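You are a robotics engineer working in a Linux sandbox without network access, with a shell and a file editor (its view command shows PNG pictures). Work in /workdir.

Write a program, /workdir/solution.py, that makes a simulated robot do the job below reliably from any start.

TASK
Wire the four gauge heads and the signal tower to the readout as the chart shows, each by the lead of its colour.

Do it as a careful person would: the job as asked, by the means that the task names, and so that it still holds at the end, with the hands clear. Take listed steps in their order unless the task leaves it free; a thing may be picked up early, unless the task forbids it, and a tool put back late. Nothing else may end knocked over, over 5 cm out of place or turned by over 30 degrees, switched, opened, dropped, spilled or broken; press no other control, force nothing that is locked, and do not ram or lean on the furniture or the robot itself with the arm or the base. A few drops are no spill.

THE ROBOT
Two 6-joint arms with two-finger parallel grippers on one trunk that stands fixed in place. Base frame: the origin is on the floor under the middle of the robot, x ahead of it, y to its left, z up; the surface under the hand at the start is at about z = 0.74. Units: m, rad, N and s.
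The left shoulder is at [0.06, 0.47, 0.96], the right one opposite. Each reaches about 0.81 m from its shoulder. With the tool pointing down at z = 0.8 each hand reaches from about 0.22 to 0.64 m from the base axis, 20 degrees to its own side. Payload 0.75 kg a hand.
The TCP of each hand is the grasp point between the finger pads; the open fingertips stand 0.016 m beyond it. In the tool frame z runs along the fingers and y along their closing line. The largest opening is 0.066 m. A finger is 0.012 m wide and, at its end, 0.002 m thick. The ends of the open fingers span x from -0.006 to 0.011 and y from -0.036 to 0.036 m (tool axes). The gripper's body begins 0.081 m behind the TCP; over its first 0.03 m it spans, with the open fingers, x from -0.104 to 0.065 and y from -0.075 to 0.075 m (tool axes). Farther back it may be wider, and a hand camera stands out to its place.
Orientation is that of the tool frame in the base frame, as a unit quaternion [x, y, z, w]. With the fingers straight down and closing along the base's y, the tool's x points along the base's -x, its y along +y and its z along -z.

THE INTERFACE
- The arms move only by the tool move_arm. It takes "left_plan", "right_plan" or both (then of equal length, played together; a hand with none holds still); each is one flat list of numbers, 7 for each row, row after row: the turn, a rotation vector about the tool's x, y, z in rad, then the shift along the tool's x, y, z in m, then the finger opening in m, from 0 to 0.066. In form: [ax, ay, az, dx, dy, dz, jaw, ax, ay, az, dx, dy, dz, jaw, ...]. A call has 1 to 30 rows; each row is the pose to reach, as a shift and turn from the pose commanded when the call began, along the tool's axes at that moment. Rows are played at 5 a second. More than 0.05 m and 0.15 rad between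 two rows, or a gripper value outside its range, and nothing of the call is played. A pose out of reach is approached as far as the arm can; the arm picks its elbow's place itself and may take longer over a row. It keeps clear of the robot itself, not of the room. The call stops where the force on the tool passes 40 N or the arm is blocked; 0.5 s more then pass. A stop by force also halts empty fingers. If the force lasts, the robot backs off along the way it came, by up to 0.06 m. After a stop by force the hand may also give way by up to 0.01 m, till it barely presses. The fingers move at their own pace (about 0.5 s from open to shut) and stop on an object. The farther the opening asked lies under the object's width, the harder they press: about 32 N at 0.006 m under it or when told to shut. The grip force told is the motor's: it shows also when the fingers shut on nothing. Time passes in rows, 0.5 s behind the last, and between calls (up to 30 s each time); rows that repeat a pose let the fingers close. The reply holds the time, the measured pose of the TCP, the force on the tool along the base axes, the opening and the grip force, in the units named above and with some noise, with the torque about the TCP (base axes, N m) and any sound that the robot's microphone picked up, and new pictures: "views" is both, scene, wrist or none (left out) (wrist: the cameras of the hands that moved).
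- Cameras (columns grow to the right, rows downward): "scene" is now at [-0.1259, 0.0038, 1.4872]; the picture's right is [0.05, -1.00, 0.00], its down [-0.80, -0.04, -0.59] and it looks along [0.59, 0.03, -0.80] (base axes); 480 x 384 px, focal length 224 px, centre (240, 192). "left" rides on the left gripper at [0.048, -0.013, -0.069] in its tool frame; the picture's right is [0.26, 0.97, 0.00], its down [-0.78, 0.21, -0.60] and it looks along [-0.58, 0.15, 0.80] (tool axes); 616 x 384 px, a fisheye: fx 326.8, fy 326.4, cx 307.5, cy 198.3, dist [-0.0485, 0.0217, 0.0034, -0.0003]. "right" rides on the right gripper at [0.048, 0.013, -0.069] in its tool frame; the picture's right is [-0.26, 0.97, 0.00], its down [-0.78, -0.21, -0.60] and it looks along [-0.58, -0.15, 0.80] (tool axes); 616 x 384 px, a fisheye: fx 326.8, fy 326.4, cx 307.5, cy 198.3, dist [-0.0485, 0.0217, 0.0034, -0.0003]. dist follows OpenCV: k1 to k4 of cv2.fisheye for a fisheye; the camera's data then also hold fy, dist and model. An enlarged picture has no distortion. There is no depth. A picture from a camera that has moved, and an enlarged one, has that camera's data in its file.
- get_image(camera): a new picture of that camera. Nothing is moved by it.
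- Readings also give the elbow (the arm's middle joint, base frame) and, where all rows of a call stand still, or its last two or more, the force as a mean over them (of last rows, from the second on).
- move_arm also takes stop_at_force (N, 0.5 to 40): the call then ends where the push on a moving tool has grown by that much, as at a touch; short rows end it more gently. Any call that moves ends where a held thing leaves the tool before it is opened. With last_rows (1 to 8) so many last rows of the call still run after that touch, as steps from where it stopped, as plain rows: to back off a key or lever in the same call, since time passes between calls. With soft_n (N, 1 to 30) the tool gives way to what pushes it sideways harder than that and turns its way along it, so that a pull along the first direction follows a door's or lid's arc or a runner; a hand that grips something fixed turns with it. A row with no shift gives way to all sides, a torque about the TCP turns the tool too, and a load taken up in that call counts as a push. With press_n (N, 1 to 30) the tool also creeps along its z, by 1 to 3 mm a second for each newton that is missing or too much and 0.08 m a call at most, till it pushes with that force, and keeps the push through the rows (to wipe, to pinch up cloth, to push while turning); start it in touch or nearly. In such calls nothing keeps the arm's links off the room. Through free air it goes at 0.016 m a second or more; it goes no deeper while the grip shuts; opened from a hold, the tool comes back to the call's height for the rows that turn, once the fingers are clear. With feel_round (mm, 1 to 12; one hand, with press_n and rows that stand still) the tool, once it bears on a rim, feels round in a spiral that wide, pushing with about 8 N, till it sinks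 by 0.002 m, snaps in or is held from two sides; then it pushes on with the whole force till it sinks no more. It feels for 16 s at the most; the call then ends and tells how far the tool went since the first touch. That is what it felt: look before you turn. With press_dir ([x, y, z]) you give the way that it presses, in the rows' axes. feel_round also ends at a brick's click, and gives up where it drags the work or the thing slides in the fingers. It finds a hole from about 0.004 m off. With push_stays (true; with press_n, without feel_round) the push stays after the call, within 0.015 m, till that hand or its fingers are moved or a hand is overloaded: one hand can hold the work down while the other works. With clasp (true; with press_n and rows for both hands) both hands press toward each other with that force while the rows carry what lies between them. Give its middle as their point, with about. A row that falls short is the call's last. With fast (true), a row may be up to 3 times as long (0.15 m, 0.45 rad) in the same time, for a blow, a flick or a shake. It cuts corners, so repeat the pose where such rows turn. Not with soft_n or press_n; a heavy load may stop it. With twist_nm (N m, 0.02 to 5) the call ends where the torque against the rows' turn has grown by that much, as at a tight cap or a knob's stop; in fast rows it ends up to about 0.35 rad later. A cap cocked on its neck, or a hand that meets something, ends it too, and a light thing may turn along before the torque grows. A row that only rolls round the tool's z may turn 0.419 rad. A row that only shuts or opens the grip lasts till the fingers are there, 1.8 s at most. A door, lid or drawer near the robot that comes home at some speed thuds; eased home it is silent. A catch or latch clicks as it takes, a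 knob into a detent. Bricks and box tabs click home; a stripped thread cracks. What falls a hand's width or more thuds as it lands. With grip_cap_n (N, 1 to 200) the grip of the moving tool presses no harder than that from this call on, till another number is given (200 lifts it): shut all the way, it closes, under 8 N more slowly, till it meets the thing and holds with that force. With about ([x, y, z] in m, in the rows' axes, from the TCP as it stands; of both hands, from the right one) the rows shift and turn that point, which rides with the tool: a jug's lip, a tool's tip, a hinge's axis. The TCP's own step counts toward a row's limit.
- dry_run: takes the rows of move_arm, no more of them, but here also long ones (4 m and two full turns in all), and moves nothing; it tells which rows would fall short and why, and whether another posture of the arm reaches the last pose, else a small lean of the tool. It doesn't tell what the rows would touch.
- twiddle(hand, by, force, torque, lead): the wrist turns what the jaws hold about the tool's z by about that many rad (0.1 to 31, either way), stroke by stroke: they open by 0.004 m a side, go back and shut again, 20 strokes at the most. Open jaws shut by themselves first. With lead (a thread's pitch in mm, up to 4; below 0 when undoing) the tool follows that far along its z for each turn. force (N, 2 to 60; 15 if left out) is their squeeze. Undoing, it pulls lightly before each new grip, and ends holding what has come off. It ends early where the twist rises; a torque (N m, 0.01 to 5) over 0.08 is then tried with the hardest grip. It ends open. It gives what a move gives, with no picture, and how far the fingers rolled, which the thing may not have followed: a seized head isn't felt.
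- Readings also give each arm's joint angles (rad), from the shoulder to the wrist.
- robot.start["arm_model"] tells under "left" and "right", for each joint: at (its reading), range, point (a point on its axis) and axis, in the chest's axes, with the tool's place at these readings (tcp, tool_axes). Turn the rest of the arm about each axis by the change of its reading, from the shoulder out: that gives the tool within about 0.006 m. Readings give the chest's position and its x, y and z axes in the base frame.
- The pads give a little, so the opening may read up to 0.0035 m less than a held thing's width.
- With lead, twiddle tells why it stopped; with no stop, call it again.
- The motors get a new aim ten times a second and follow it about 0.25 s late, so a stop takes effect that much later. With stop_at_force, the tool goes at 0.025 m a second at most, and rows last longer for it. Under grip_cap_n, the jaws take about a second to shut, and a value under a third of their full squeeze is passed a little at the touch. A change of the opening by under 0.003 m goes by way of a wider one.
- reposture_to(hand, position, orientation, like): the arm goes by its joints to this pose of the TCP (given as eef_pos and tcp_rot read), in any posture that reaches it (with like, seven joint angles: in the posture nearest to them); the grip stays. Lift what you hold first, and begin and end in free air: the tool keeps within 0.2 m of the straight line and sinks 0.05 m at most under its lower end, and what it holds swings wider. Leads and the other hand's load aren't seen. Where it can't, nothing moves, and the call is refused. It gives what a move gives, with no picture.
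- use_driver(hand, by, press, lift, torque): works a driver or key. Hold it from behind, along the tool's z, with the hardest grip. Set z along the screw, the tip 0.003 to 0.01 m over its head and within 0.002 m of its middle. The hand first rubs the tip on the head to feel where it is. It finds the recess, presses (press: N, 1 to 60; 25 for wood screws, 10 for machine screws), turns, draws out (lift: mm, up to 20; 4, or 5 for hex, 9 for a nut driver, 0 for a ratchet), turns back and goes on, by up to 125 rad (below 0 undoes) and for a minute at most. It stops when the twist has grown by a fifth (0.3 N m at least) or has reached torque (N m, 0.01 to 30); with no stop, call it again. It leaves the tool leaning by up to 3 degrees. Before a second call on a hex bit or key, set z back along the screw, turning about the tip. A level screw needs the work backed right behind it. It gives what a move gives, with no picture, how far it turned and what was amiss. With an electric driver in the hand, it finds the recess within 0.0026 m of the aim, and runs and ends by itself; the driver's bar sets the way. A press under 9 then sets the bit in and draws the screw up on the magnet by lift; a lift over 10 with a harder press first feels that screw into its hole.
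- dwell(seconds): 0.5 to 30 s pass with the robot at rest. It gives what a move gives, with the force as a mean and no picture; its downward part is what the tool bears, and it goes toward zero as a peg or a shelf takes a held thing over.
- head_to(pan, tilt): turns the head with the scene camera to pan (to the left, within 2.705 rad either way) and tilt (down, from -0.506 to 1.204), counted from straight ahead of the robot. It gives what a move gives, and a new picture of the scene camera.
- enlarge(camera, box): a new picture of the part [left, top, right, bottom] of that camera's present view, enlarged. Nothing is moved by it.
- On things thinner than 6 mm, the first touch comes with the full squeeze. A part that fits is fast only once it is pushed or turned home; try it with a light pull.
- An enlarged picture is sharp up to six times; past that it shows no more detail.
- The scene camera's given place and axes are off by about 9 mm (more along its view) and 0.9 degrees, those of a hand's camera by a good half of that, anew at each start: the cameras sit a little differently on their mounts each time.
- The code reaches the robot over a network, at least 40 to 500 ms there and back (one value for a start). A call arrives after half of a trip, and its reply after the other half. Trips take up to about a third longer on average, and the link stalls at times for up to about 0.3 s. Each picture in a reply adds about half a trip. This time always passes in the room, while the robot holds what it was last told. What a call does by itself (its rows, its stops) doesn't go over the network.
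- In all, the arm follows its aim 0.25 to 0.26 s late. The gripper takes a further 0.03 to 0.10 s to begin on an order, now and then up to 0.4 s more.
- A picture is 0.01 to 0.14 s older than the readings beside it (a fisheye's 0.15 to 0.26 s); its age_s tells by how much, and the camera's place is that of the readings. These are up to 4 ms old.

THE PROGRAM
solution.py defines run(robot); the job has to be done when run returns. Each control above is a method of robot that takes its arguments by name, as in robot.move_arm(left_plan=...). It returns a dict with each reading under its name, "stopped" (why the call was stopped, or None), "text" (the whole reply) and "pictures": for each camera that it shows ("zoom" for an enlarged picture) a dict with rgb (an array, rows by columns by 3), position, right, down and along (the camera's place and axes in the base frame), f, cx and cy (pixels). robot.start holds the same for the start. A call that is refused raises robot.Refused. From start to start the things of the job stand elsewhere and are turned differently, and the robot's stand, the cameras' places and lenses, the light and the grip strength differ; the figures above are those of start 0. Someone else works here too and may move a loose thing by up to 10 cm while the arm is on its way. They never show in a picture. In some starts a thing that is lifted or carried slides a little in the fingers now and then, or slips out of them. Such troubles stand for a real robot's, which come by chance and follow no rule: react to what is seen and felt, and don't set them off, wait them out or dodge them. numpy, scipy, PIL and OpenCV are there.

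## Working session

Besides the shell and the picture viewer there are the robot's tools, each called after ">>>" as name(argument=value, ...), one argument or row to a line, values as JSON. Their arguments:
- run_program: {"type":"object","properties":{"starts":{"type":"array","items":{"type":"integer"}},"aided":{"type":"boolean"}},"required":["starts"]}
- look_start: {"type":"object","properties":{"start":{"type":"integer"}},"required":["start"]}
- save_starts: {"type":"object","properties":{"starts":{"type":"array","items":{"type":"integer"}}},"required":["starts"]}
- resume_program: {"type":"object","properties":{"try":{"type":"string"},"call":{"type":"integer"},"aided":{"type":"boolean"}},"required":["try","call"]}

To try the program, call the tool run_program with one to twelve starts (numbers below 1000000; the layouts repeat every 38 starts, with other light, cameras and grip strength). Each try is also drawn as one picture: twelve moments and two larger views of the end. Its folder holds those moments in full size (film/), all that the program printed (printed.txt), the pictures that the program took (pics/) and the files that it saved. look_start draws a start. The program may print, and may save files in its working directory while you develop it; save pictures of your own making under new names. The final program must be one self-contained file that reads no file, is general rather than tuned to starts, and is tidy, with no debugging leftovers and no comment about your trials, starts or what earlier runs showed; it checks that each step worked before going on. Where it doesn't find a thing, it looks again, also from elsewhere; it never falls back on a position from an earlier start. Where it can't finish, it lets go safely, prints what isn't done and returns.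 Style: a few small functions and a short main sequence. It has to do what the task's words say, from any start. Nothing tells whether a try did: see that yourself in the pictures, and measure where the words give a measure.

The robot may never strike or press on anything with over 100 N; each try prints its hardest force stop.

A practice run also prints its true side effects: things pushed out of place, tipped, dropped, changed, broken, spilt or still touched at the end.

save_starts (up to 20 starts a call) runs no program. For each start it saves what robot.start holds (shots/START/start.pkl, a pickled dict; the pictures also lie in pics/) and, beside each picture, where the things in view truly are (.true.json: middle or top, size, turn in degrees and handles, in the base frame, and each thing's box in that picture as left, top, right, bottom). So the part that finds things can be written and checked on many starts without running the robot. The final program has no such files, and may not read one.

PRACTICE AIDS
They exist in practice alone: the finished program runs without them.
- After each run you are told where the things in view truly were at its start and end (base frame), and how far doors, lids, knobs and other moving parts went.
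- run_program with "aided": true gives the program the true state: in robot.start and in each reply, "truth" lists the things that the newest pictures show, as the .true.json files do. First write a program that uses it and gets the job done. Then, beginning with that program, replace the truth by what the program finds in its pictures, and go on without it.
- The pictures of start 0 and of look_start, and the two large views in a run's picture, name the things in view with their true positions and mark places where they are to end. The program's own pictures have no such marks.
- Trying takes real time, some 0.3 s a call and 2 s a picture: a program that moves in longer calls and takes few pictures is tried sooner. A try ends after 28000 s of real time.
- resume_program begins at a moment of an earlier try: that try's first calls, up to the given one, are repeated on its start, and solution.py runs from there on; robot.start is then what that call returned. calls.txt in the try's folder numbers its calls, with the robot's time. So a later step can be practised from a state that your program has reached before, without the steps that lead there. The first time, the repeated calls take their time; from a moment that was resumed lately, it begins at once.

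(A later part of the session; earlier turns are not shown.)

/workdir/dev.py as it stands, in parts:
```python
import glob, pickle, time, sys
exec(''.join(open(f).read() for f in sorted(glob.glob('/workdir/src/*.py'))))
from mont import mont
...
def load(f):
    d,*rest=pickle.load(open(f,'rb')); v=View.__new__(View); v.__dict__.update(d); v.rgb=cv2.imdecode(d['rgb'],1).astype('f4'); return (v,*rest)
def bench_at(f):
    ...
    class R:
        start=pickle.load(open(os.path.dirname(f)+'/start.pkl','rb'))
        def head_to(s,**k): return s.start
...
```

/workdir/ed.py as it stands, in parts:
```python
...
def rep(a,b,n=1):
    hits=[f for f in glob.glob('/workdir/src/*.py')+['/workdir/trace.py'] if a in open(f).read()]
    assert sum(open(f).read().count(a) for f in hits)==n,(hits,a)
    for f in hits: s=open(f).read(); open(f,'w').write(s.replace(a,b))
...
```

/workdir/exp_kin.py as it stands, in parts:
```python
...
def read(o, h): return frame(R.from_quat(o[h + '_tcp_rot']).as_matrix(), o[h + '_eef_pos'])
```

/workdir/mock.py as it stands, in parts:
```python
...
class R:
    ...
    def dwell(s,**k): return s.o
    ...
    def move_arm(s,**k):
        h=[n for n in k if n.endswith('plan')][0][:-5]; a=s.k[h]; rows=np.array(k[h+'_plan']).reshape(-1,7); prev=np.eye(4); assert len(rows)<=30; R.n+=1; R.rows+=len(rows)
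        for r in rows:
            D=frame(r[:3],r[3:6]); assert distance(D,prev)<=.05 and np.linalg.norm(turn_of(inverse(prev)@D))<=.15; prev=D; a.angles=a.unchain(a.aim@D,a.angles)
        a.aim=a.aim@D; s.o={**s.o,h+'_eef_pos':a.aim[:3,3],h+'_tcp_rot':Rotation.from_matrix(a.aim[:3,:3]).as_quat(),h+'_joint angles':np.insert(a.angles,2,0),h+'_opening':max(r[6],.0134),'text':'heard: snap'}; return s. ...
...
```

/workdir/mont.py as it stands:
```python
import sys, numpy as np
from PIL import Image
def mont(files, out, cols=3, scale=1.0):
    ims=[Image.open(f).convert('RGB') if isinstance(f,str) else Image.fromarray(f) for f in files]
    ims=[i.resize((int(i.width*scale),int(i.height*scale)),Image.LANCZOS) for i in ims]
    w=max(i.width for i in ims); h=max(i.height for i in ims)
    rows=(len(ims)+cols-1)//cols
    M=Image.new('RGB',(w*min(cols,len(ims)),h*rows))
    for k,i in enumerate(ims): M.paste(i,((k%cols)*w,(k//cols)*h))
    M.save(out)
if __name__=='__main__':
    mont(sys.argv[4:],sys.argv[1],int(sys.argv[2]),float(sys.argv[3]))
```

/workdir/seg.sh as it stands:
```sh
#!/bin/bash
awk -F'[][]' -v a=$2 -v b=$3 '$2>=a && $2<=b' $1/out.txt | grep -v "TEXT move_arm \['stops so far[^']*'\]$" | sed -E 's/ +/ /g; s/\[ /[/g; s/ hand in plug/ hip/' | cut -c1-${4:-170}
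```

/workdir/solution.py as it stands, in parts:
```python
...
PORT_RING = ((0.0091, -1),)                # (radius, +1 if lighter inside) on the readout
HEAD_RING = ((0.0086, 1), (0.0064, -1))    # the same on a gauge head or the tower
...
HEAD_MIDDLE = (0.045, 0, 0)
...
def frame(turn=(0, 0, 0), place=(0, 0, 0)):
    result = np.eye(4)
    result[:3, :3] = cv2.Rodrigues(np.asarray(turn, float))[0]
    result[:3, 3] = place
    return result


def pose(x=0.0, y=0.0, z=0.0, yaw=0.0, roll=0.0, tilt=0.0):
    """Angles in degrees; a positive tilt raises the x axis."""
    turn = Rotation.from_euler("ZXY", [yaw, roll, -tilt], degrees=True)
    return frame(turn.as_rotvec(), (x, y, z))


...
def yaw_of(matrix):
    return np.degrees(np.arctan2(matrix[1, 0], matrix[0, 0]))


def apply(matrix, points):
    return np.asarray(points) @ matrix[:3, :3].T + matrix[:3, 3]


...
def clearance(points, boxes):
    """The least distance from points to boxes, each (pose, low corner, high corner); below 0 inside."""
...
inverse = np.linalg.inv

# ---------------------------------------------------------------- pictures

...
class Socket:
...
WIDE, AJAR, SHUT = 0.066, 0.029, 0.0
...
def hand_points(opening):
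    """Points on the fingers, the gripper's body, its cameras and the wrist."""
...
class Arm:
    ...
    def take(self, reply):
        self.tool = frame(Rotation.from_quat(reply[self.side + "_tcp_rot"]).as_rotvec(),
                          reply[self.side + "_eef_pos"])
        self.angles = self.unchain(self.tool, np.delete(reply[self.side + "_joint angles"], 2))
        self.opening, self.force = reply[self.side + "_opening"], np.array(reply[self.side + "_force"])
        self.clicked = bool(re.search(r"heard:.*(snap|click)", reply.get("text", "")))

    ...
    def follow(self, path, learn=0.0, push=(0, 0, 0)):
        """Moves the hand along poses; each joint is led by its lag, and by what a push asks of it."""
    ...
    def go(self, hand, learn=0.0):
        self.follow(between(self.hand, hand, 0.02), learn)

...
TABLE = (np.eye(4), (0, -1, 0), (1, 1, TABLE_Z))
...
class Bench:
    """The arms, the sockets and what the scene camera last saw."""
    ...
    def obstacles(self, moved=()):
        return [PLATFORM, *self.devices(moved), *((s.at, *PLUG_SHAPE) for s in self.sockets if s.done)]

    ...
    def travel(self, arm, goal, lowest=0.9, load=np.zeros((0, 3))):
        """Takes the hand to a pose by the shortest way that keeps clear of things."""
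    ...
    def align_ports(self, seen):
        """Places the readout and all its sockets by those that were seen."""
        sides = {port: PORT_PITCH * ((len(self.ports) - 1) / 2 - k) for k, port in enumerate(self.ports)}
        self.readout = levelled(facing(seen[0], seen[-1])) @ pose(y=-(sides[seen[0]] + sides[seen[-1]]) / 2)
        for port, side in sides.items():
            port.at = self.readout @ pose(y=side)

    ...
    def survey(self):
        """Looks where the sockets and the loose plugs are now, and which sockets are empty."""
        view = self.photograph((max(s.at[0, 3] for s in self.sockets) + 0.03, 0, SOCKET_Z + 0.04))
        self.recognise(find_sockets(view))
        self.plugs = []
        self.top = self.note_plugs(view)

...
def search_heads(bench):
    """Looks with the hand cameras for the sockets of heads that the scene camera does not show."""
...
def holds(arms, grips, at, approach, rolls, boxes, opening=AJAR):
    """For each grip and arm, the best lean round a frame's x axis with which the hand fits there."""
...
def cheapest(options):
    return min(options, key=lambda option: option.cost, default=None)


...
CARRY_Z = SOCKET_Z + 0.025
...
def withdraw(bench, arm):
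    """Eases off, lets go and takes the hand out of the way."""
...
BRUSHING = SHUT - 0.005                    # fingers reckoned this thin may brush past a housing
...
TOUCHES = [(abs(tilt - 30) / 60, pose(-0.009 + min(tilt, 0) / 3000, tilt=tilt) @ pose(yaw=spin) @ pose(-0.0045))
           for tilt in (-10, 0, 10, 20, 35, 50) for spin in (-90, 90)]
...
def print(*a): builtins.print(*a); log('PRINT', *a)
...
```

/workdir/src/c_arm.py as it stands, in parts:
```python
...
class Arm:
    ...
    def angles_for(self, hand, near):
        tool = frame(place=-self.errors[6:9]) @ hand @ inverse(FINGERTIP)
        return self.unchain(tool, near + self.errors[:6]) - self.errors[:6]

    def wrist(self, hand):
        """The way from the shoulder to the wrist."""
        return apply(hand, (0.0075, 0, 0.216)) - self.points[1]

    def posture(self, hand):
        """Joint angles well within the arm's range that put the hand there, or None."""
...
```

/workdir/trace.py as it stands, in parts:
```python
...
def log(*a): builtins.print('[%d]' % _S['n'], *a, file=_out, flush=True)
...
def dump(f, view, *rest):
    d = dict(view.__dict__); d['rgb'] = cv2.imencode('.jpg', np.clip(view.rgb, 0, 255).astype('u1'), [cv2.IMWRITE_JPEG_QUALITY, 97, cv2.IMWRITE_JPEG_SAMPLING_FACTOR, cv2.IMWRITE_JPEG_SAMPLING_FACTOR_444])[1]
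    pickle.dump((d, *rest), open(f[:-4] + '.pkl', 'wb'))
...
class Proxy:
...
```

View /workdir/tmp/m.png

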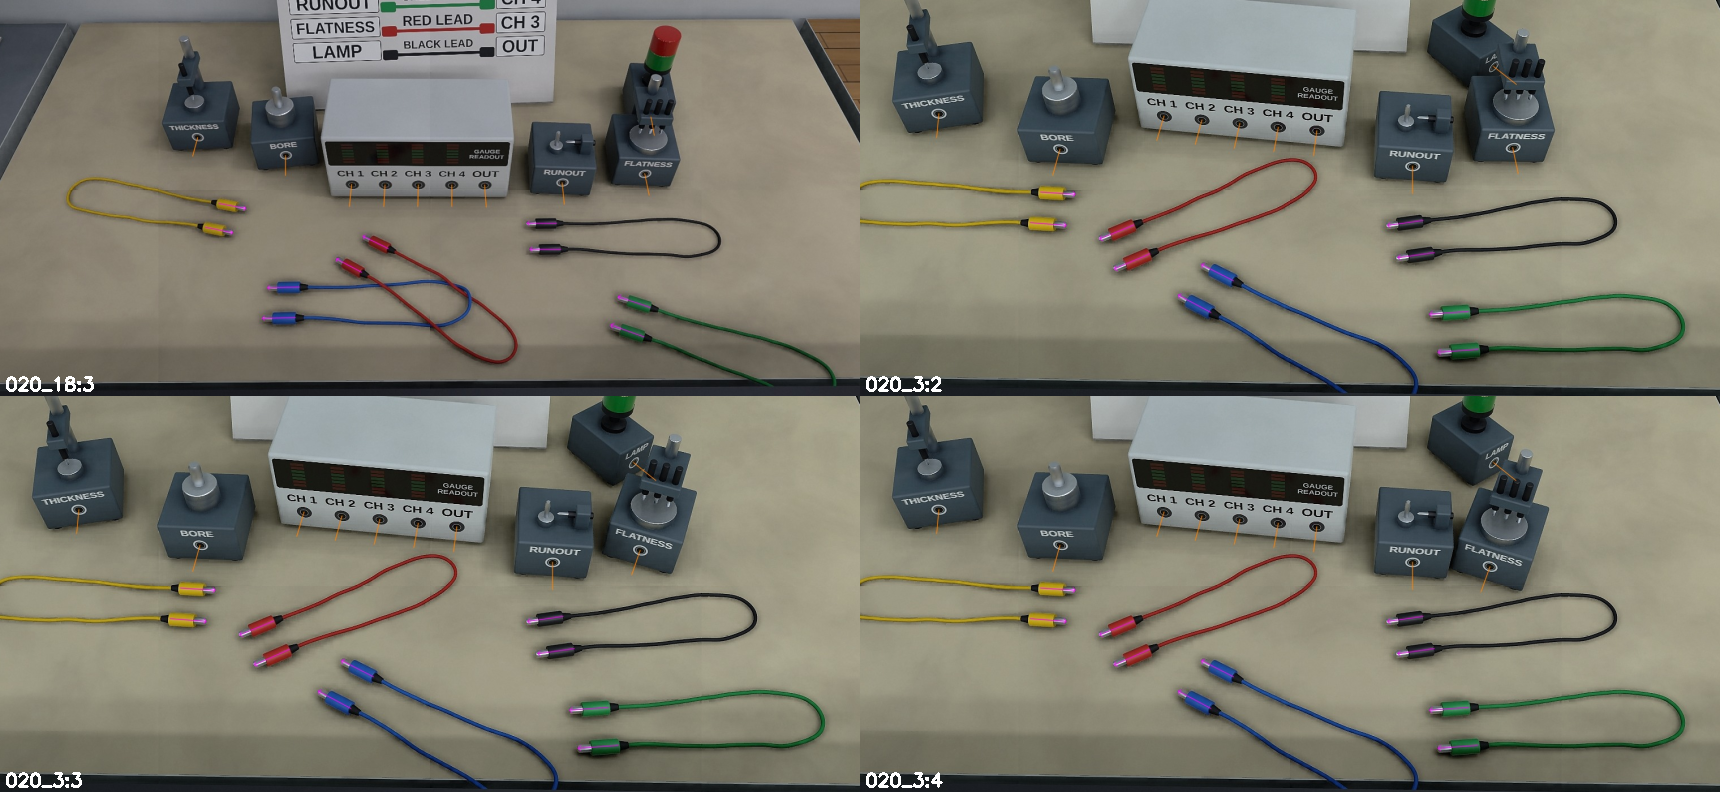

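```bash
cd /workdir && cat > exp_press.py <<'E'
import numpy as np
from scipy.spatial.transform import Rotation as R
def run(robot):
    r=robot.start
    def show(tag,r):
        extra=[l for l in r.get('text','').split('\n') if l and not l.startswith(('left','right_','right joints','chest','head pan','time','stops so far'))]
        print(tag,r['time_s'],np.round(np.array(r['right_eef_pos'])*1e3,1),r['right_force'],extra)
    show('start',r); y0=r['right_eef_pos'][1]
    d=R.from_quat(r['right_tcp_rot']).inv().apply([0.05,1,0]).tolist()
    for f,n in ((15,10),(15,10),(20,10),(20,10),(24,10),(24,10),(28,10),(28,10),(28,30),(28,30)):
        r=robot.move_arm(right_plan=[0.0]*7*n,press_n=f,press_dir=d); show('press %d %d'%(f,n),r)
        if r['right_eef_pos'][1]-y0>0.03: break
    r=robot.dwell(seconds=0.5); show('dwell',r)
    r=robot.move_arm(right_plan=[0.0]*7*2); show('still',r)
E
cp exp_press.py solution.py
```

```text
(no output)
```

>>> resume_program(
  try="020_start18",
  call=70,
)

```text
start 18: the program ran to its end; ended at 112 s after 10 calls; force stops 4, the hardest at 40 N; side effects: ro lamp is still touched; picture: runs/021_start18/film.png
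truly, at the start (base frame, m): blue lead middle [0.335, 0.05, 0.744]; blue plug middle [0.311, 0.184, 0.747], turned 5.0 degrees; blue plug middle [0.357, 0.184, 0.747], turned -180.0 degrees; yellow lead middle [0.504, 0.42, 0.743]; yellow plug middle [0.451, 0.294, 0.747], turned -9.0 degrees; yellow plug middle [0.493, 0.284, 0.747], turned 163.0 degrees; green lead middle [0.26, -0.373, 0.743]; green plug middle [0.288, -0.24, 0.747], turned -21.0 degrees; green plug middle [0.329, -0.256, 0.747], turned -21.0 degrees; red lead middle [0.325, -0.019, 0.745]; red plug middle [0.387, 0.104, 0.747], turned 146.0 degrees; red plug middle [0.424, 0.071, 0.748], turned 154.0 degrees; black lead middle [0.437, -0.288, 0.743]; black plug middle [0.414, -0.154, 0.747], turned 175.0 degrees; black plug middle [0.458, -0.154, 0.747], turned 6.0 degrees; gauge readout middle [0.569, 0.018, 0.8], turned -91.0 degrees
truly, at the end (base frame, m): blue lead middle [0.335, 0.05, 0.744]; blue plug middle [0.311, 0.184, 0.747], turned 5.0 degrees; blue plug middle [0.357, 0.184, 0.747], turned -180.0 degrees; yellow lead middle [0.504, 0.42, 0.743]; green lead middle [0.26, -0.373, 0.743]; green plug middle [0.288, -0.24, 0.747], turned -21.0 degrees; green plug middle [0.329, -0.256, 0.747], turned -21.0 degrees; red lead middle [0.325, -0.019, 0.745]; red plug middle [0.387, 0.104, 0.747], turned 146.0 degrees; red plug middle [0.424, 0.071, 0.748], turned 154.0 degrees; black lead middle [0.437, -0.288, 0.743]; black plug middle [0.414, -0.154, 0.747], turned 175.0 degrees; black plug middle [0.458, -0.154, 0.747], turned 6.0 degrees; signal tower middle [0.718, -0.322, 0.814], turned -97.0 degrees; flatness head middle [0.573, -0.301, 0.81], turned -92.0 degrees; runout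 head middle [0.557, -0.184, 0.787], turned -93.0 degrees
start 90.7 [ 590.6 -359.   776.7] [-0.1, 0.1, 0.3] []
press 15 10 93.2 [ 597.8 -353.2  770.8] [-6.5, -8.9, 2.8] []
press 15 10 95.8 [ 603.4 -353.8  769.5] [-8.0, -13.6, 1.5] []
press 20 10 98.0 [ 609.7 -354.   768.1] [0.1, -0.8, 0.1] ['stopped in row 9 (right hand): the arm was blocked (hand on something outside); the commanded pose is now the measured one']
press 20 10 100.6 [ 626.5 -352.7  768.6] [-16.9, -12.4, 5.6] []
press 24 10 102.6 [ 627.8 -351.6  766.6] [0.8, 0.3, -0.2] ['stopped in row 8 (right hand): the force on the tool passed its limit at 40 N (the readings are from after the stop); the commanded pose is now the measured one']
press 24 10 105.1 [ 638.8 -342.   770.5] [-3.2, -0.6, 2.1] ['stopped in row 10 (right hand): the force on the tool passed its limit at 40 N (the readings are from after the stop); the commanded pose is now the measured one']
press 28 10 107.2 [ 646.6 -332.1  772.6] [-5.1, -0.7, 3.3] ['stopped in row 8 (right hand): the force on the tool passed its limit at 40 N (the readings are from after the stop); the commanded pose is now the measured one']
press 28 10 109.5 [ 658.9 -317.   774.9] [-3.7, 0.3, 1.8] ['stopped in row 9 (right hand): the force on the tool passed its limit at 40 N (the readings are from after the stop); the commanded pose is now the measured one']
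dwell 110.6 [ 658.9 -317.   774.9] [-2.9, -1.2, -0.3] []
still 111.6 [ 658.9 -317.   774.9] [-3.5, -0.5, 0.0] []
```

```bash
cd /workdir && cat > mkexp.py <<'E'
# python3 mkexp.py runs/X/vNNN_survey.pkl body.py : solution.py for resume_program; body defines job(bench)
import sys,pickle,glob,os,base64,zlib,numpy as np
f=sys.argv[1]; st=pickle.load(open(f,'rb'))[1]; start=pickle.load(open(os.path.dirname(f)+'/start.pkl','rb'))
for p in start['pictures'].values(): p['rgb']=np.zeros_like(p['rgb'])
blob=base64.b64encode(zlib.compress(pickle.dumps((st,start)))).decode()
src=''.join(open(g).read() for g in sorted(glob.glob('src/*.py')))+open('trace.py').read()
open('solution.py','w').write(src+open(sys.argv[2]).read()+'''
def run(robot):
    import base64,zlib
    st,start=pickle.loads(zlib.decompress(base64.b64decode(%r)))
    r=Proxy(robot); r.start={**start,**robot.start,'pictures':start['pictures'],'arm_model':start['arm_model']}
    pickle.dump(r.start,open('start.pkl','wb'))
    b=Bench(r); b.camera_error=st['cam']
    S=[Socket(x[0],(PORT_RING,HEAD_RING)[x[1]-1],*x[2:]) for x in st['sockets']]
    b.ports=[s for s in S if s.ring is PORT_RING]; b.heads=[s for s in S if s.ring is HEAD_RING]; b.align_ports(b.ports)
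    for a,e,m in zip(b.arms,st['errors'],st['mounts']): a.errors,a.mount=e,m; a.jaw=max(0,min(a.opening,WIDE))
    for a in b.arms:
        o=r.reposture_to(hand=a.side,position=r.start[a.side+'_eef_pos'],orientation=r.start[a.side+'_tcp_rot'],like=r.start[a.side+'_joint angles']); a.take(o)
    try: job(b)
    except Exception as e: print('CRASH',repr(e)); log(traceback.format_exc())
    log('END t %%.0f' %% (time.time() - _S['t']), _S['last'].get('time_s'))
'''%blob)
E
cat > body1.py <<'E'
def trial(b,head,yaw,along,up,length=0.012,z=-0.01,slant=0):
    at,(depth,half,_),boxes=head.at,head.shape[0][1],b.obstacles()
    out,wide=(half,depth/2) if yaw%180 else (depth/2,half)
    spot=at@pose(depth/2,0,z,yaw)@pose(-out,along*(wide-0.008))
    touch=cheapest(holds(b.arms,TOUCHES,spot,[pose()],range(-56,57,8),[TABLE,*boxes],BRUSHING))
    log('TRIAL',head.colour,yaw,along,up,bool(touch))
    if not touch: return
    arm,hand=touch.arm,touch.at@touch.grip; arm.jaw=SHUT
    try:
        b.travel(arm,hand@pose(z=0.04),CARRY_Z)
        for h in (0.025,0.014): arm.go(hand@pose(z=h),learn=0.6)
        arm.go(hand)
        gap=clearance(apply(hand,hand_points(SHUT)),[(at,*head.shape[0])]); hand=frame(place=gap*touch.at[:3,0])@hand
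        way,force=(spot@pose(yaw=slant))[:3,0],4
        while (gone:=(arm.hand-hand)[:3,3]@way)<length-0.003 and force<24:
            steps=min(max(gone,0)+0.006,length)-np.array([0.004,0])
            arm.follow([frame(place=s*way)@hand for s in steps],push=force*(way+(0,0,up)))
            force+=1.5*((arm.hand-hand)[:3,3]@way<gone+0.002)
        arm.go(frame(place=-0.005*touch.at[:3,0])@arm.hand)
    except Setback as e: log('SETBACK',e)
    withdraw(b,arm); head.lost=True; b.survey(); search_heads(b)
    c=inverse(at)@head.at; log('RESULT',(apply(c,HEAD_MIDDLE)-HEAD_MIDDLE)*1e3,'%.1f'%yaw_of(c))
def job(b):
    H={h.colour:h for h in b.heads}
    trial(b,H['red'],90,-0.3,0.4)
    trial(b,H['red'],90,1,0)
    trial(b,H['red'],90,-1,0.4)
    trial(b,H['black'],90,1,0)
    trial(b,H['black'],90,0,0.3)
    trial(b,H['green'],0,0,0)
    trial(b,H['blue'],0,0,0)
    trial(b,H['yellow'],0,0,0.4)
E
python3 mkexp.py runs/020_start18/v003_survey.pkl body1.py && python3 -m py_compile solution.py
```

```text
(no output)
```

>>> resume_program(
  try="020_start18",
  call=66,
)

```text
start 18: the program ran to its end; ended at 194 s after 108 calls; force stops 1, the hardest at 51 N; side effects: none; picture: runs/022_start18/film.png
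truly, at the start (base frame, m): blue lead middle [0.335, 0.05, 0.744]; blue plug middle [0.311, 0.184, 0.747], turned 5.0 degrees; blue plug middle [0.357, 0.184, 0.747], turned -180.0 degrees; yellow lead middle [0.504, 0.42, 0.743]; yellow plug middle [0.451, 0.294, 0.747], turned -9.0 degrees; yellow plug middle [0.493, 0.284, 0.747], turned 163.0 degrees; green lead middle [0.26, -0.373, 0.743]; green plug middle [0.288, -0.24, 0.747], turned -21.0 degrees; green plug middle [0.329, -0.256, 0.747], turned -21.0 degrees; red lead middle [0.325, -0.019, 0.745]; red plug middle [0.387, 0.104, 0.747], turned 146.0 degrees; red plug middle [0.424, 0.071, 0.748], turned 154.0 degrees; black lead middle [0.437, -0.288, 0.743]; black plug middle [0.414, -0.154, 0.747], turned 175.0 degrees; black plug middle [0.458, -0.154, 0.747], turned 6.0 degrees; gauge readout middle [0.569, 0.018, 0.8], turned -91.0 degrees
truly, at the end (base frame, m): blue lead middle [0.335, 0.05, 0.744]; blue plug middle [0.311, 0.184, 0.747], turned 5.0 degrees; blue plug middle [0.357, 0.184, 0.747], turned -180.0 degrees; yellow lead middle [0.504, 0.42, 0.743]; yellow plug middle [0.451, 0.294, 0.747], turned -9.0 degrees; yellow plug middle [0.493, 0.284, 0.747], turned 163.0 degrees; green lead middle [0.26, -0.373, 0.743]; green plug middle [0.288, -0.24, 0.747], turned -21.0 degrees; green plug middle [0.329, -0.256, 0.747], turned -21.0 degrees; red lead middle [0.325, -0.019, 0.745]; red plug middle [0.387, 0.104, 0.747], turned 146.0 degrees; red plug middle [0.424, 0.071, 0.748], turned 154.0 degrees; black lead middle [0.437, -0.288, 0.743]; black plug middle [0.414, -0.154, 0.747], turned 175.0 degrees; black plug middle [0.458, -0.154, 0.747], turned 6.0 degrees; flatness head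 middle [0.573, -0.297, 0.81], turned -90.0 degrees
CRASH Setback('the right arm fell short (stopped in row 14 (right hand): the force on the tool passed its limit at 51 N (the readings are from after the stop); the commanded pose is now the measured one)')
```

```bash
cd /workdir && d=$(ls -d runs/* | tail -1); echo $d; grep -E 'TRIAL|RESULT|SETBACK|push|END' $d/out.txt | sed -E 's/ +/ /g; s/go . . \(//; s/ y-?[0-9.]+ r-?[0-9.]+ t-?[0-9.]+\)//' | cut -c1-130
```

```text
runs/022_start18
[3] TRIAL red 90 -0.3 0.4 True
[8] 584.7 -340.9 760.0 err [ 2.9 -3.7 -1.3] F [-3.6, -5.4, 0.5] 0.0 push 4
[9] 584.9 -338.4 760.0 err [ 4.4 -6.3 -0.5] F [-5.4, -7.9, 0.7] 0.0 push 4
[10] 584.9 -338.5 760.0 err [ 4. -6.3 -0.2] F [-2.9, -7.3, -0.4] 0.0 push 6
[11] 584.9 -338.6 760.0 err [ 3.9 -6.3 0. ] F [0.2, -9.6, -1.7] 0.0 push 7
[12] 584.8 -338.7 760.0 err [ 4.3 -6.1 0.4] F [-5.6, -13.0, -1.7] 0.0 push 8
[13] 584.9 -338.6 760.0 err [ 4.5 -6.3 0.8] F [-4.0, -14.1, -1.1] 0.0 push 10
[14] 584.9 -338.7 760.0 err [ 4.5 -6.5 1. ] F [-4.2, -16.6, -1.5] 0.0 push 12
[15] 584.8 -338.9 760.0 err [ 4.7 -6.3 1.3] F [-3.7, -18.0, -2.0] 0.0 push 13
[16] SETBACK the right arm fell short (stopped in row 3 (right hand): the arm was blocked (hand on something outside); the command
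[27] RESULT [0. 0. 0.] -0.0
[27] TRIAL red 90 1 0 True
[32] 537.3 -338.5 760.0 err [ 2.4 -3.4 -0.3] F [-1.6, -6.5, 0.4] 0.0 push 4
[33] 537.5 -335.8 760.0 err [ 2.3 -6.1 -0.3] F [-3.2, -6.4, 1.0] 0.0 push 4
[34] 537.5 -335.8 760.0 err [ 2.3 -6.1 0.1] F [-3.0, -8.6, 0.8] 0.0 push 6
[35] 537.5 -335.8 760.0 err [ 2.6 -6.3 0.1] F [-2.8, -11.4, -0.3] 0.0 push 7
[36] 537.5 -336.0 760.0 err [ 2.8 -6.1 0.6] F [-4.1, -11.8, 1.0] 0.0 push 8
[37] 537.5 -336.0 760.0 err [ 3.2 -6.4 0.5] F [-2.6, -13.7, -0.1] 0.0 push 10
[38] 537.5 -336.2 760.0 err [ 2.8 -6. 1.2] F [-1.4, -15.9, 0.9] 0.0 push 12
[39] 537.5 -336.0 760.0 err [ 2.8 -6. 1.3] F [-5.5, -16.8, 0.5] 0.0 push 13
[40] 537.5 -335.9 760.0 err [ 3.6 -5.2 1.6] F [-7.0, -16.7, 0.8] 0.0 push 15
[41] SETBACK the right arm fell short (stopped in row 3 (right hand): the arm was blocked (hand on something outside); the command
[52] RESULT [-0.3 1.7 0. ] -1.6
[52] TRIAL red 90 -1 0.4 True
[57] 608.9 -341.2 760.0 err [ 2.6 -4.3 0.9] F [-5.1, -6.8, 1.1] 0.0 push 4
[58] 609.1 -339.2 760.0 err [ 3. -6.1 1.3] F [-4.4, -7.1, 0.0] 0.0 push 4
[59] 609.1 -339.1 760.0 err [ 4.7 -6.6 2.3] F [-8.1, -9.6, 1.0] 0.0 push 6
[60] 609.1 -339.3 760.0 err [ 5.9 -6.6 4. ] F [-8.3, -11.6, -0.1] 0.0 push 7
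[61] 609.1 -339.4 760.0 err [ 5.9 -6.6 4.1] F [-3.5, -13.2, 0.1] 0.0 push 8
[62] 609.1 -339.5 760.0 err [ 6.2 -6.7 4.1] F [-3.0, -13.7, 0.3] 0.0 push 10
[63] 609.0 -339.7 760.0 err [ 7.4 -5.4 6.7] F [-5.6, -14.4, -0.4] 0.0 push 12
[64] 609.1 -338.5 760.0 err [ 9.2 -3.9 7.1] F [-0.5, -16.4, -0.7] 0.0 push 13
[65] 609.3 -335.7 760.0 err [ 9.5 -5.6 7.5] F [-1.7, -14.3, 0.0] 0.0 push 13
[66] SETBACK the right arm fell short (stopped in row 3 (right hand): the arm was blocked (hand on something outside); the command
[77] RESULT [0.7 2.2 0. ] 3.9
[77] TRIAL black 90 1 0 True
[82] 661.5 -355.9 760.0 err [ 2.3 -6. 1.5] F [-8.5, -4.9, 0.5] 0.0 push 4
[83] 661.5 -355.7 760.0 err [ 2.4 -6.2 1.9] F [-3.8, -5.9, 0.2] 0.0 push 4
[84] 661.5 -355.7 760.0 err [ 2.5 -6.3 1.9] F [-4.5, -7.8, 1.1] 0.0 push 6
[85] 661.5 -355.8 760.0 err [ 2.8 -5.8 3.6] F [-8.9, -8.0, 0.5] 0.0 push 7
[86] 661.5 -355.4 760.0 err [ 3.1 -6.3 3.4] F [0.2, -10.2, 0.6] 0.0 push 8
[87] 661.5 -355.5 760.0 err [ 3.2 -4.4 4.2] F [-5.9, -10.6, 0.4] 0.0 push 10
[88] 661.7 -353.6 760.0 err [0.2 9.2 4.2] F [-6.3, -10.4, 0.1] 0.0 push 12
 _S['arm'] = arm; old(arm, path, learn, push)
[108] END t 131 193.7
```

```bash
cd /workdir && ./seg.sh runs/022_start18 88 108 200 | head -40; ls runs/022_start18
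```

```text
[88] go r 2 (661.7 -353.6 760.0 y175.7 r-35.0 t0.0) err [0.2 9.2 4.2] F [-6.3, -10.4, 0.1] 0.0 push 12
[89] go r 1 (661.5 -349.4 764.2 y176.3 r-35.4 t-0.3) err [-3.3 0.8 -3.9] F [4.4, -0.3, 0.4] 0.0 
[90] go r 2 (657.0 -368.7 788.8 y176.0 r-35.3 t0.4) err [-5.4 -0.8 -16.8] F [9.4, 0.1, -2.8] 0.0 
[91] TEXT move_arm ['right hand out of reach, approached as far as the arm can: row 3 (row 3: joint 6 at its end (1 is at the shoulder); short by 0.01 m and 0.0 rad)']
[92] TEXT move_arm ['right hand out of reach, approached as far as the arm can: row 2 (row 2: joint 2, 6 at its end (1 is at the shoulder); short by 0.009 m and 0.052 rad)']
[92] go r 32 (280.0 -500.0 1030.0 y-0.0 r-0.0 t0.0) err [382.9 135.6 -151.2] F [0.7, 0.0, -0.6] 0.0 
[93] TEXT move_arm ['right hand out of reach, approached as far as the arm can: row 3 (row 3: joint 6 at its end (1 is at the shoulder); short by 0.008 m and 0.07 rad)']
[93] go r 2 (663.3 -385.4 906.9 y-174.4 r-36.7 t-2.8) err [-43. 11.2 -45.7] F [3.4, -0.6, -1.1] 0.0 
[94] TEXT move_arm ['right hand out of reach, approached as far as the arm can: row 1 (row 1: joint 6 at its end (1 is at the shoulder); short by 0.012 m and 0.087 rad)']
[95] go r 31 (280.0 -500.0 1030.0 y-0.0 r-0.0 t0.0) err [368.9 131.9 -145. ] F [-6.9, 0.3, 0.0] 0.0 
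[96] TEXT move_arm ['right hand out of reach, approached as far as the arm can: row 5 (row 5: joint 6 at its end (1 is at the shoulder); short by 0.007 m and 0.07 rad)']
[96] go r 2 (644.8 -390.0 912.0 y-174.0 r-38.3 t-10.5) err [-61.4 9.7 -77.9] F [5.4, -0.8, -2.1] 0.0 
[97] TEXT move_arm ['right hand out of reach, approached as far as the arm can: row 1 (row 1: joint 6 at its end (1 is at the shoulder); short by 0.013 m and 0.105 rad)']
[98] go r 36 (280.0 -500.0 1030.0 y-0.0 r-0.0 t0.0) err [356.6 146.1 -106.1] F [-5.2, 0.6, -0.3] 0.0 
[107] SURVEY v004_survey.jpg done 0 plugs 10 t 127
[108] TEXT move_arm ['stopped in row 14 (right hand): the force on the tool passed its limit at 51 N (the readings are from after the stop); the commanded pose is now the measured one']
[108] PRINT CRASH Setback('the right arm fell short (stopped in row 14 (right hand): the force on the tool passed its limit at 51 N (the readings are from after the stop); the commanded pose is now th
[108] Traceback (most recent call last):
[108] END t 131 193.7
calls.txt
film
film.png
out.txt
pics
printed.txt
solution.py
start.pkl
v001_survey.jpg
v001_survey.pkl
v002_survey.jpg
v002_survey.pkl
v003_survey.jpg
v003_survey.pkl
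v004_survey.jpg
v004_survey.pkl
```

```bash
cd /workdir && ./seg.sh runs/022_start18 77 82 200; cat > t14.py <<'E'
from dev import *
b,v=bench_at('runs/020_start18/v003_survey.pkl')
a=b.arms[1]; print(a.limits.T, a.errors)
print(a.posture(pose(.6617,-.3536,.760,175.7,-35,0)), a.posture(pose(.657,-.3687,.7888,176,-35.3,0.4)),a.posture(pose(.6516,-.3695,.772,176,-35.3,0.4)))
q=a.posture(pose(.657,-.3687,.7888,176,-35.3,0.4))
for z in (.8,.85,.9,.93): q=a.angles_for(pose(.657,-.3687,z,176,-35.3,0.4),q); print(z,q,np.linalg.norm(a.wrist(pose(.657,-.3687,z,176,-35.3,0.4))))
E
python3 t14.py
```

```text
[77] SURVEY v003_survey.jpg done 0 plugs 10 t 100
[77] RESULT [0.7 2.2 0. ] 3.9
[77] TRIAL black 90 1 0 True
[78] go r 28 (658.8 -392.1 792.8 y175.7 r-35.0 t0.0) err [-1.2 1.7 -4.4] F [-8.0, 0.7, 0.7] 0.0 
[79] go r 1 (659.4 -383.6 780.5 y175.7 r-35.0 t0.0) err [1.5 3.8 1.5] F [-7.4, -0.1, 1.4] 0.0 
[80] go r 1 (659.9 -377.3 771.5 y175.7 r-35.0 t0.0) err [-1.8 0.9 -3.2] F [-7.3, 0.8, 1.1] 0.0 
[81] go r 1 (660.5 -369.3 760.0 y175.7 r-35.0 t0.0) err [-0.4 -1.4 1.2] F [-5.9, 0.6, 1.3] 0.0 
[82] go r 2 (661.5 -355.9 760.0 y175.7 r-35.0 t0.0) err [2.3 -6. 1.5] F [-8.5, -4.9, 0.5] 0.0 push 4
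[[-3.054 -1.815  0.035 -3.054 -1.833 -3.054]
 [ 3.054  1.222  3.107  3.054  2.199  3.054]] [ 0.005  0.007 -0.002 -0.008 -0.052  0.074 -0.001 -0.001  0.003  0.001  0.001 -0.002]
[-0.015  1.162  0.702  0.646  1.342  2.943] [-0.043  1.097  0.737  0.644  1.393  2.934] [-0.045  1.096  0.798  0.653  1.346  2.896]
0.8 [-0.043  1.079  0.736  0.641  1.409  2.947] 0.5830851578263002
0.85 [-0.043  1.014  0.693  0.63   1.495  3.01 ] 0.5865924623440929
0.9 [-0.043  0.987  0.579  0.624  1.61   3.092] 0.5943005405352504
0.93 [-0.043  1.006  0.442  0.627  1.707  3.161] 0.6008781755409673
```

```bash
cd /workdir && ./seg.sh runs/020_start3 440 466 200; sed -n '157,160p' runs/022_start18/calls.txt; sed -n '447,451p' runs/020_start3/calls.txt
```

```text
[440] SURVEY v089_survey.jpg done 9 plugs 1 t 724
[440] HEADS red (477.9 -221.8 770.0 y-21.7 r0.0 t-0.0) [41. 22.1];
[440] MOVE left red (417.8 161.9 742.3 y114.8 r0.0 t-0.0) grip (-20.0 0.0 -4.4 y-0.0 r0.0 t23.0) tug (388.0 98.6 747.3 y114.8 r0.0 t-0.0) costs 5.8 0.0 0.0 tangle 0.71
[441] go l 20 (426.2 143.8 778.0 y114.8 r0.0 t23.0) err [7.6 -2.7 3. ] F [0.9, -1.7, 0.3] 0.0235 
[442] go l 2 (426.2 143.8 753.0 y114.8 r0.0 t23.0) err [3.5 -0.6 2.8] F [1.1, -0.7, 2.5] 0.0235 
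[443] go l 1 (426.2 143.8 737.9 y114.8 r0.0 t23.0) err [0.5 -0.8 1.9] F [1.5, -2.0, 6.1] 0.0235 
[445] go l 1 (426.2 143.8 750.0 y114.8 r0.0 t23.0) err [-4.2 3.9 -7.6] F [4.4, -4.8, -3.2] 0.002 
[446] go l 4 (396.4 80.5 748.0 y114.8 r0.0 t23.0) err [0.6 0.6 1. ] F [-5.6, 7.0, 1.5] 0.002 
[447] go l 1 (396.9 81.0 748.9 y115.1 r-0.2 t23.8) err [2.9 1.1 1.2] F [-2.7, 4.1, 0.5] 0.002 
[449] TEXT move_arm ['left hand out of reach, approached as far as the arm can: row 1 (row 1: joint 2 at its end (1 is at the shoulder); short by 0.006 m and 0.017 rad)']
[449] go l 2 (405.6 68.5 782.3 y114.9 r-0.4 t24.2) err [-0.6 8.1 -12. ] F [-9.6, 10.2, 3.2] 0.029 
[450] go l 22 (280.0 500.0 1030.0 y-0.0 r0.0 t0.0) err [-17.3 3.6 -32.5] F [3.0, 0.4, 1.0] 0.029 
[451] go l 2 (263.3 504.5 1032.4 y0.8 r-1.4 t-1.0) err [-9.4 3.2 -20. ] F [0.3, -0.6, -2.3] 0.029 
[452] go l 1 (280.0 500.0 1030.0 y-0.0 r0.0 t0.0) err [-10.7 2.2 -18.8] F [-2.6, -0.5, -1.2] 0.029 
[461] SURVEY v090_survey.jpg done 9 plugs 1 t 766
[461] HEADS red (477.9 -221.8 770.0 y-21.6 r0.0 t-0.0) [41. 22.];
[461] MOVE right red (376.9 146.3 747.3 y113.3 r-24.0 t-0.0) grip (-20.0 0.0 -4.4 y-0.0 r0.0 t23.0) connect (477.9 -221.8 770.0 y-21.6 r0.0 t-0.0) costs 6.0 1.0 0.0 tangle 0.29
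[462] go r 21 (369.6 121.4 784.4 y113.3 r-24.0 t23.0) err [-3.6 -4.5 -1.9] F [0.7, 0.9, 1.8] 0.024 
[463] go r 1 (375.2 123.8 770.7 y113.3 r-24.0 t23.0) err [-2.6 -3.1 -4.7] F [-4.4, -6.1, 2.0] 0.024 
[464] plug v091_red.jpg (376.4 149.3 743.9 y114.3 r-0.0 t1.0) d (2.9 -0.7 -3.4 y1.0 r-0.0 t1.0) f 0.70 hip (-24.1 15.2 22.5 y-0.0 r-23.7 t21.1)
[465] go r 1 (379.6 128.8 756.3 y114.3 r-24.0 t23.0) err [-0.9 -1.1 -2.6] F [-2.9, -6.1, 0.7] 0.024 
[466] plug v092_red.jpg (376.2 149.4 743.8 y114.0 r0.0 t0.8) d (0.2 0.1 -0.1 y-0.2 r0.0 t0.8) f 0.69 hip (-20.7 6.6 10.2 y0.7 r-23.8 t21.8)
157 175.5 s move_arm
158 176.5 s move_arm
159 177.9 s move_arm
160 179.0 s move_arm
447 660.2 s move_arm
448 661.9 s move_arm
449 663.0 s move_arm
450 668.9 s move_arm
451 670.3 s move_arm
```

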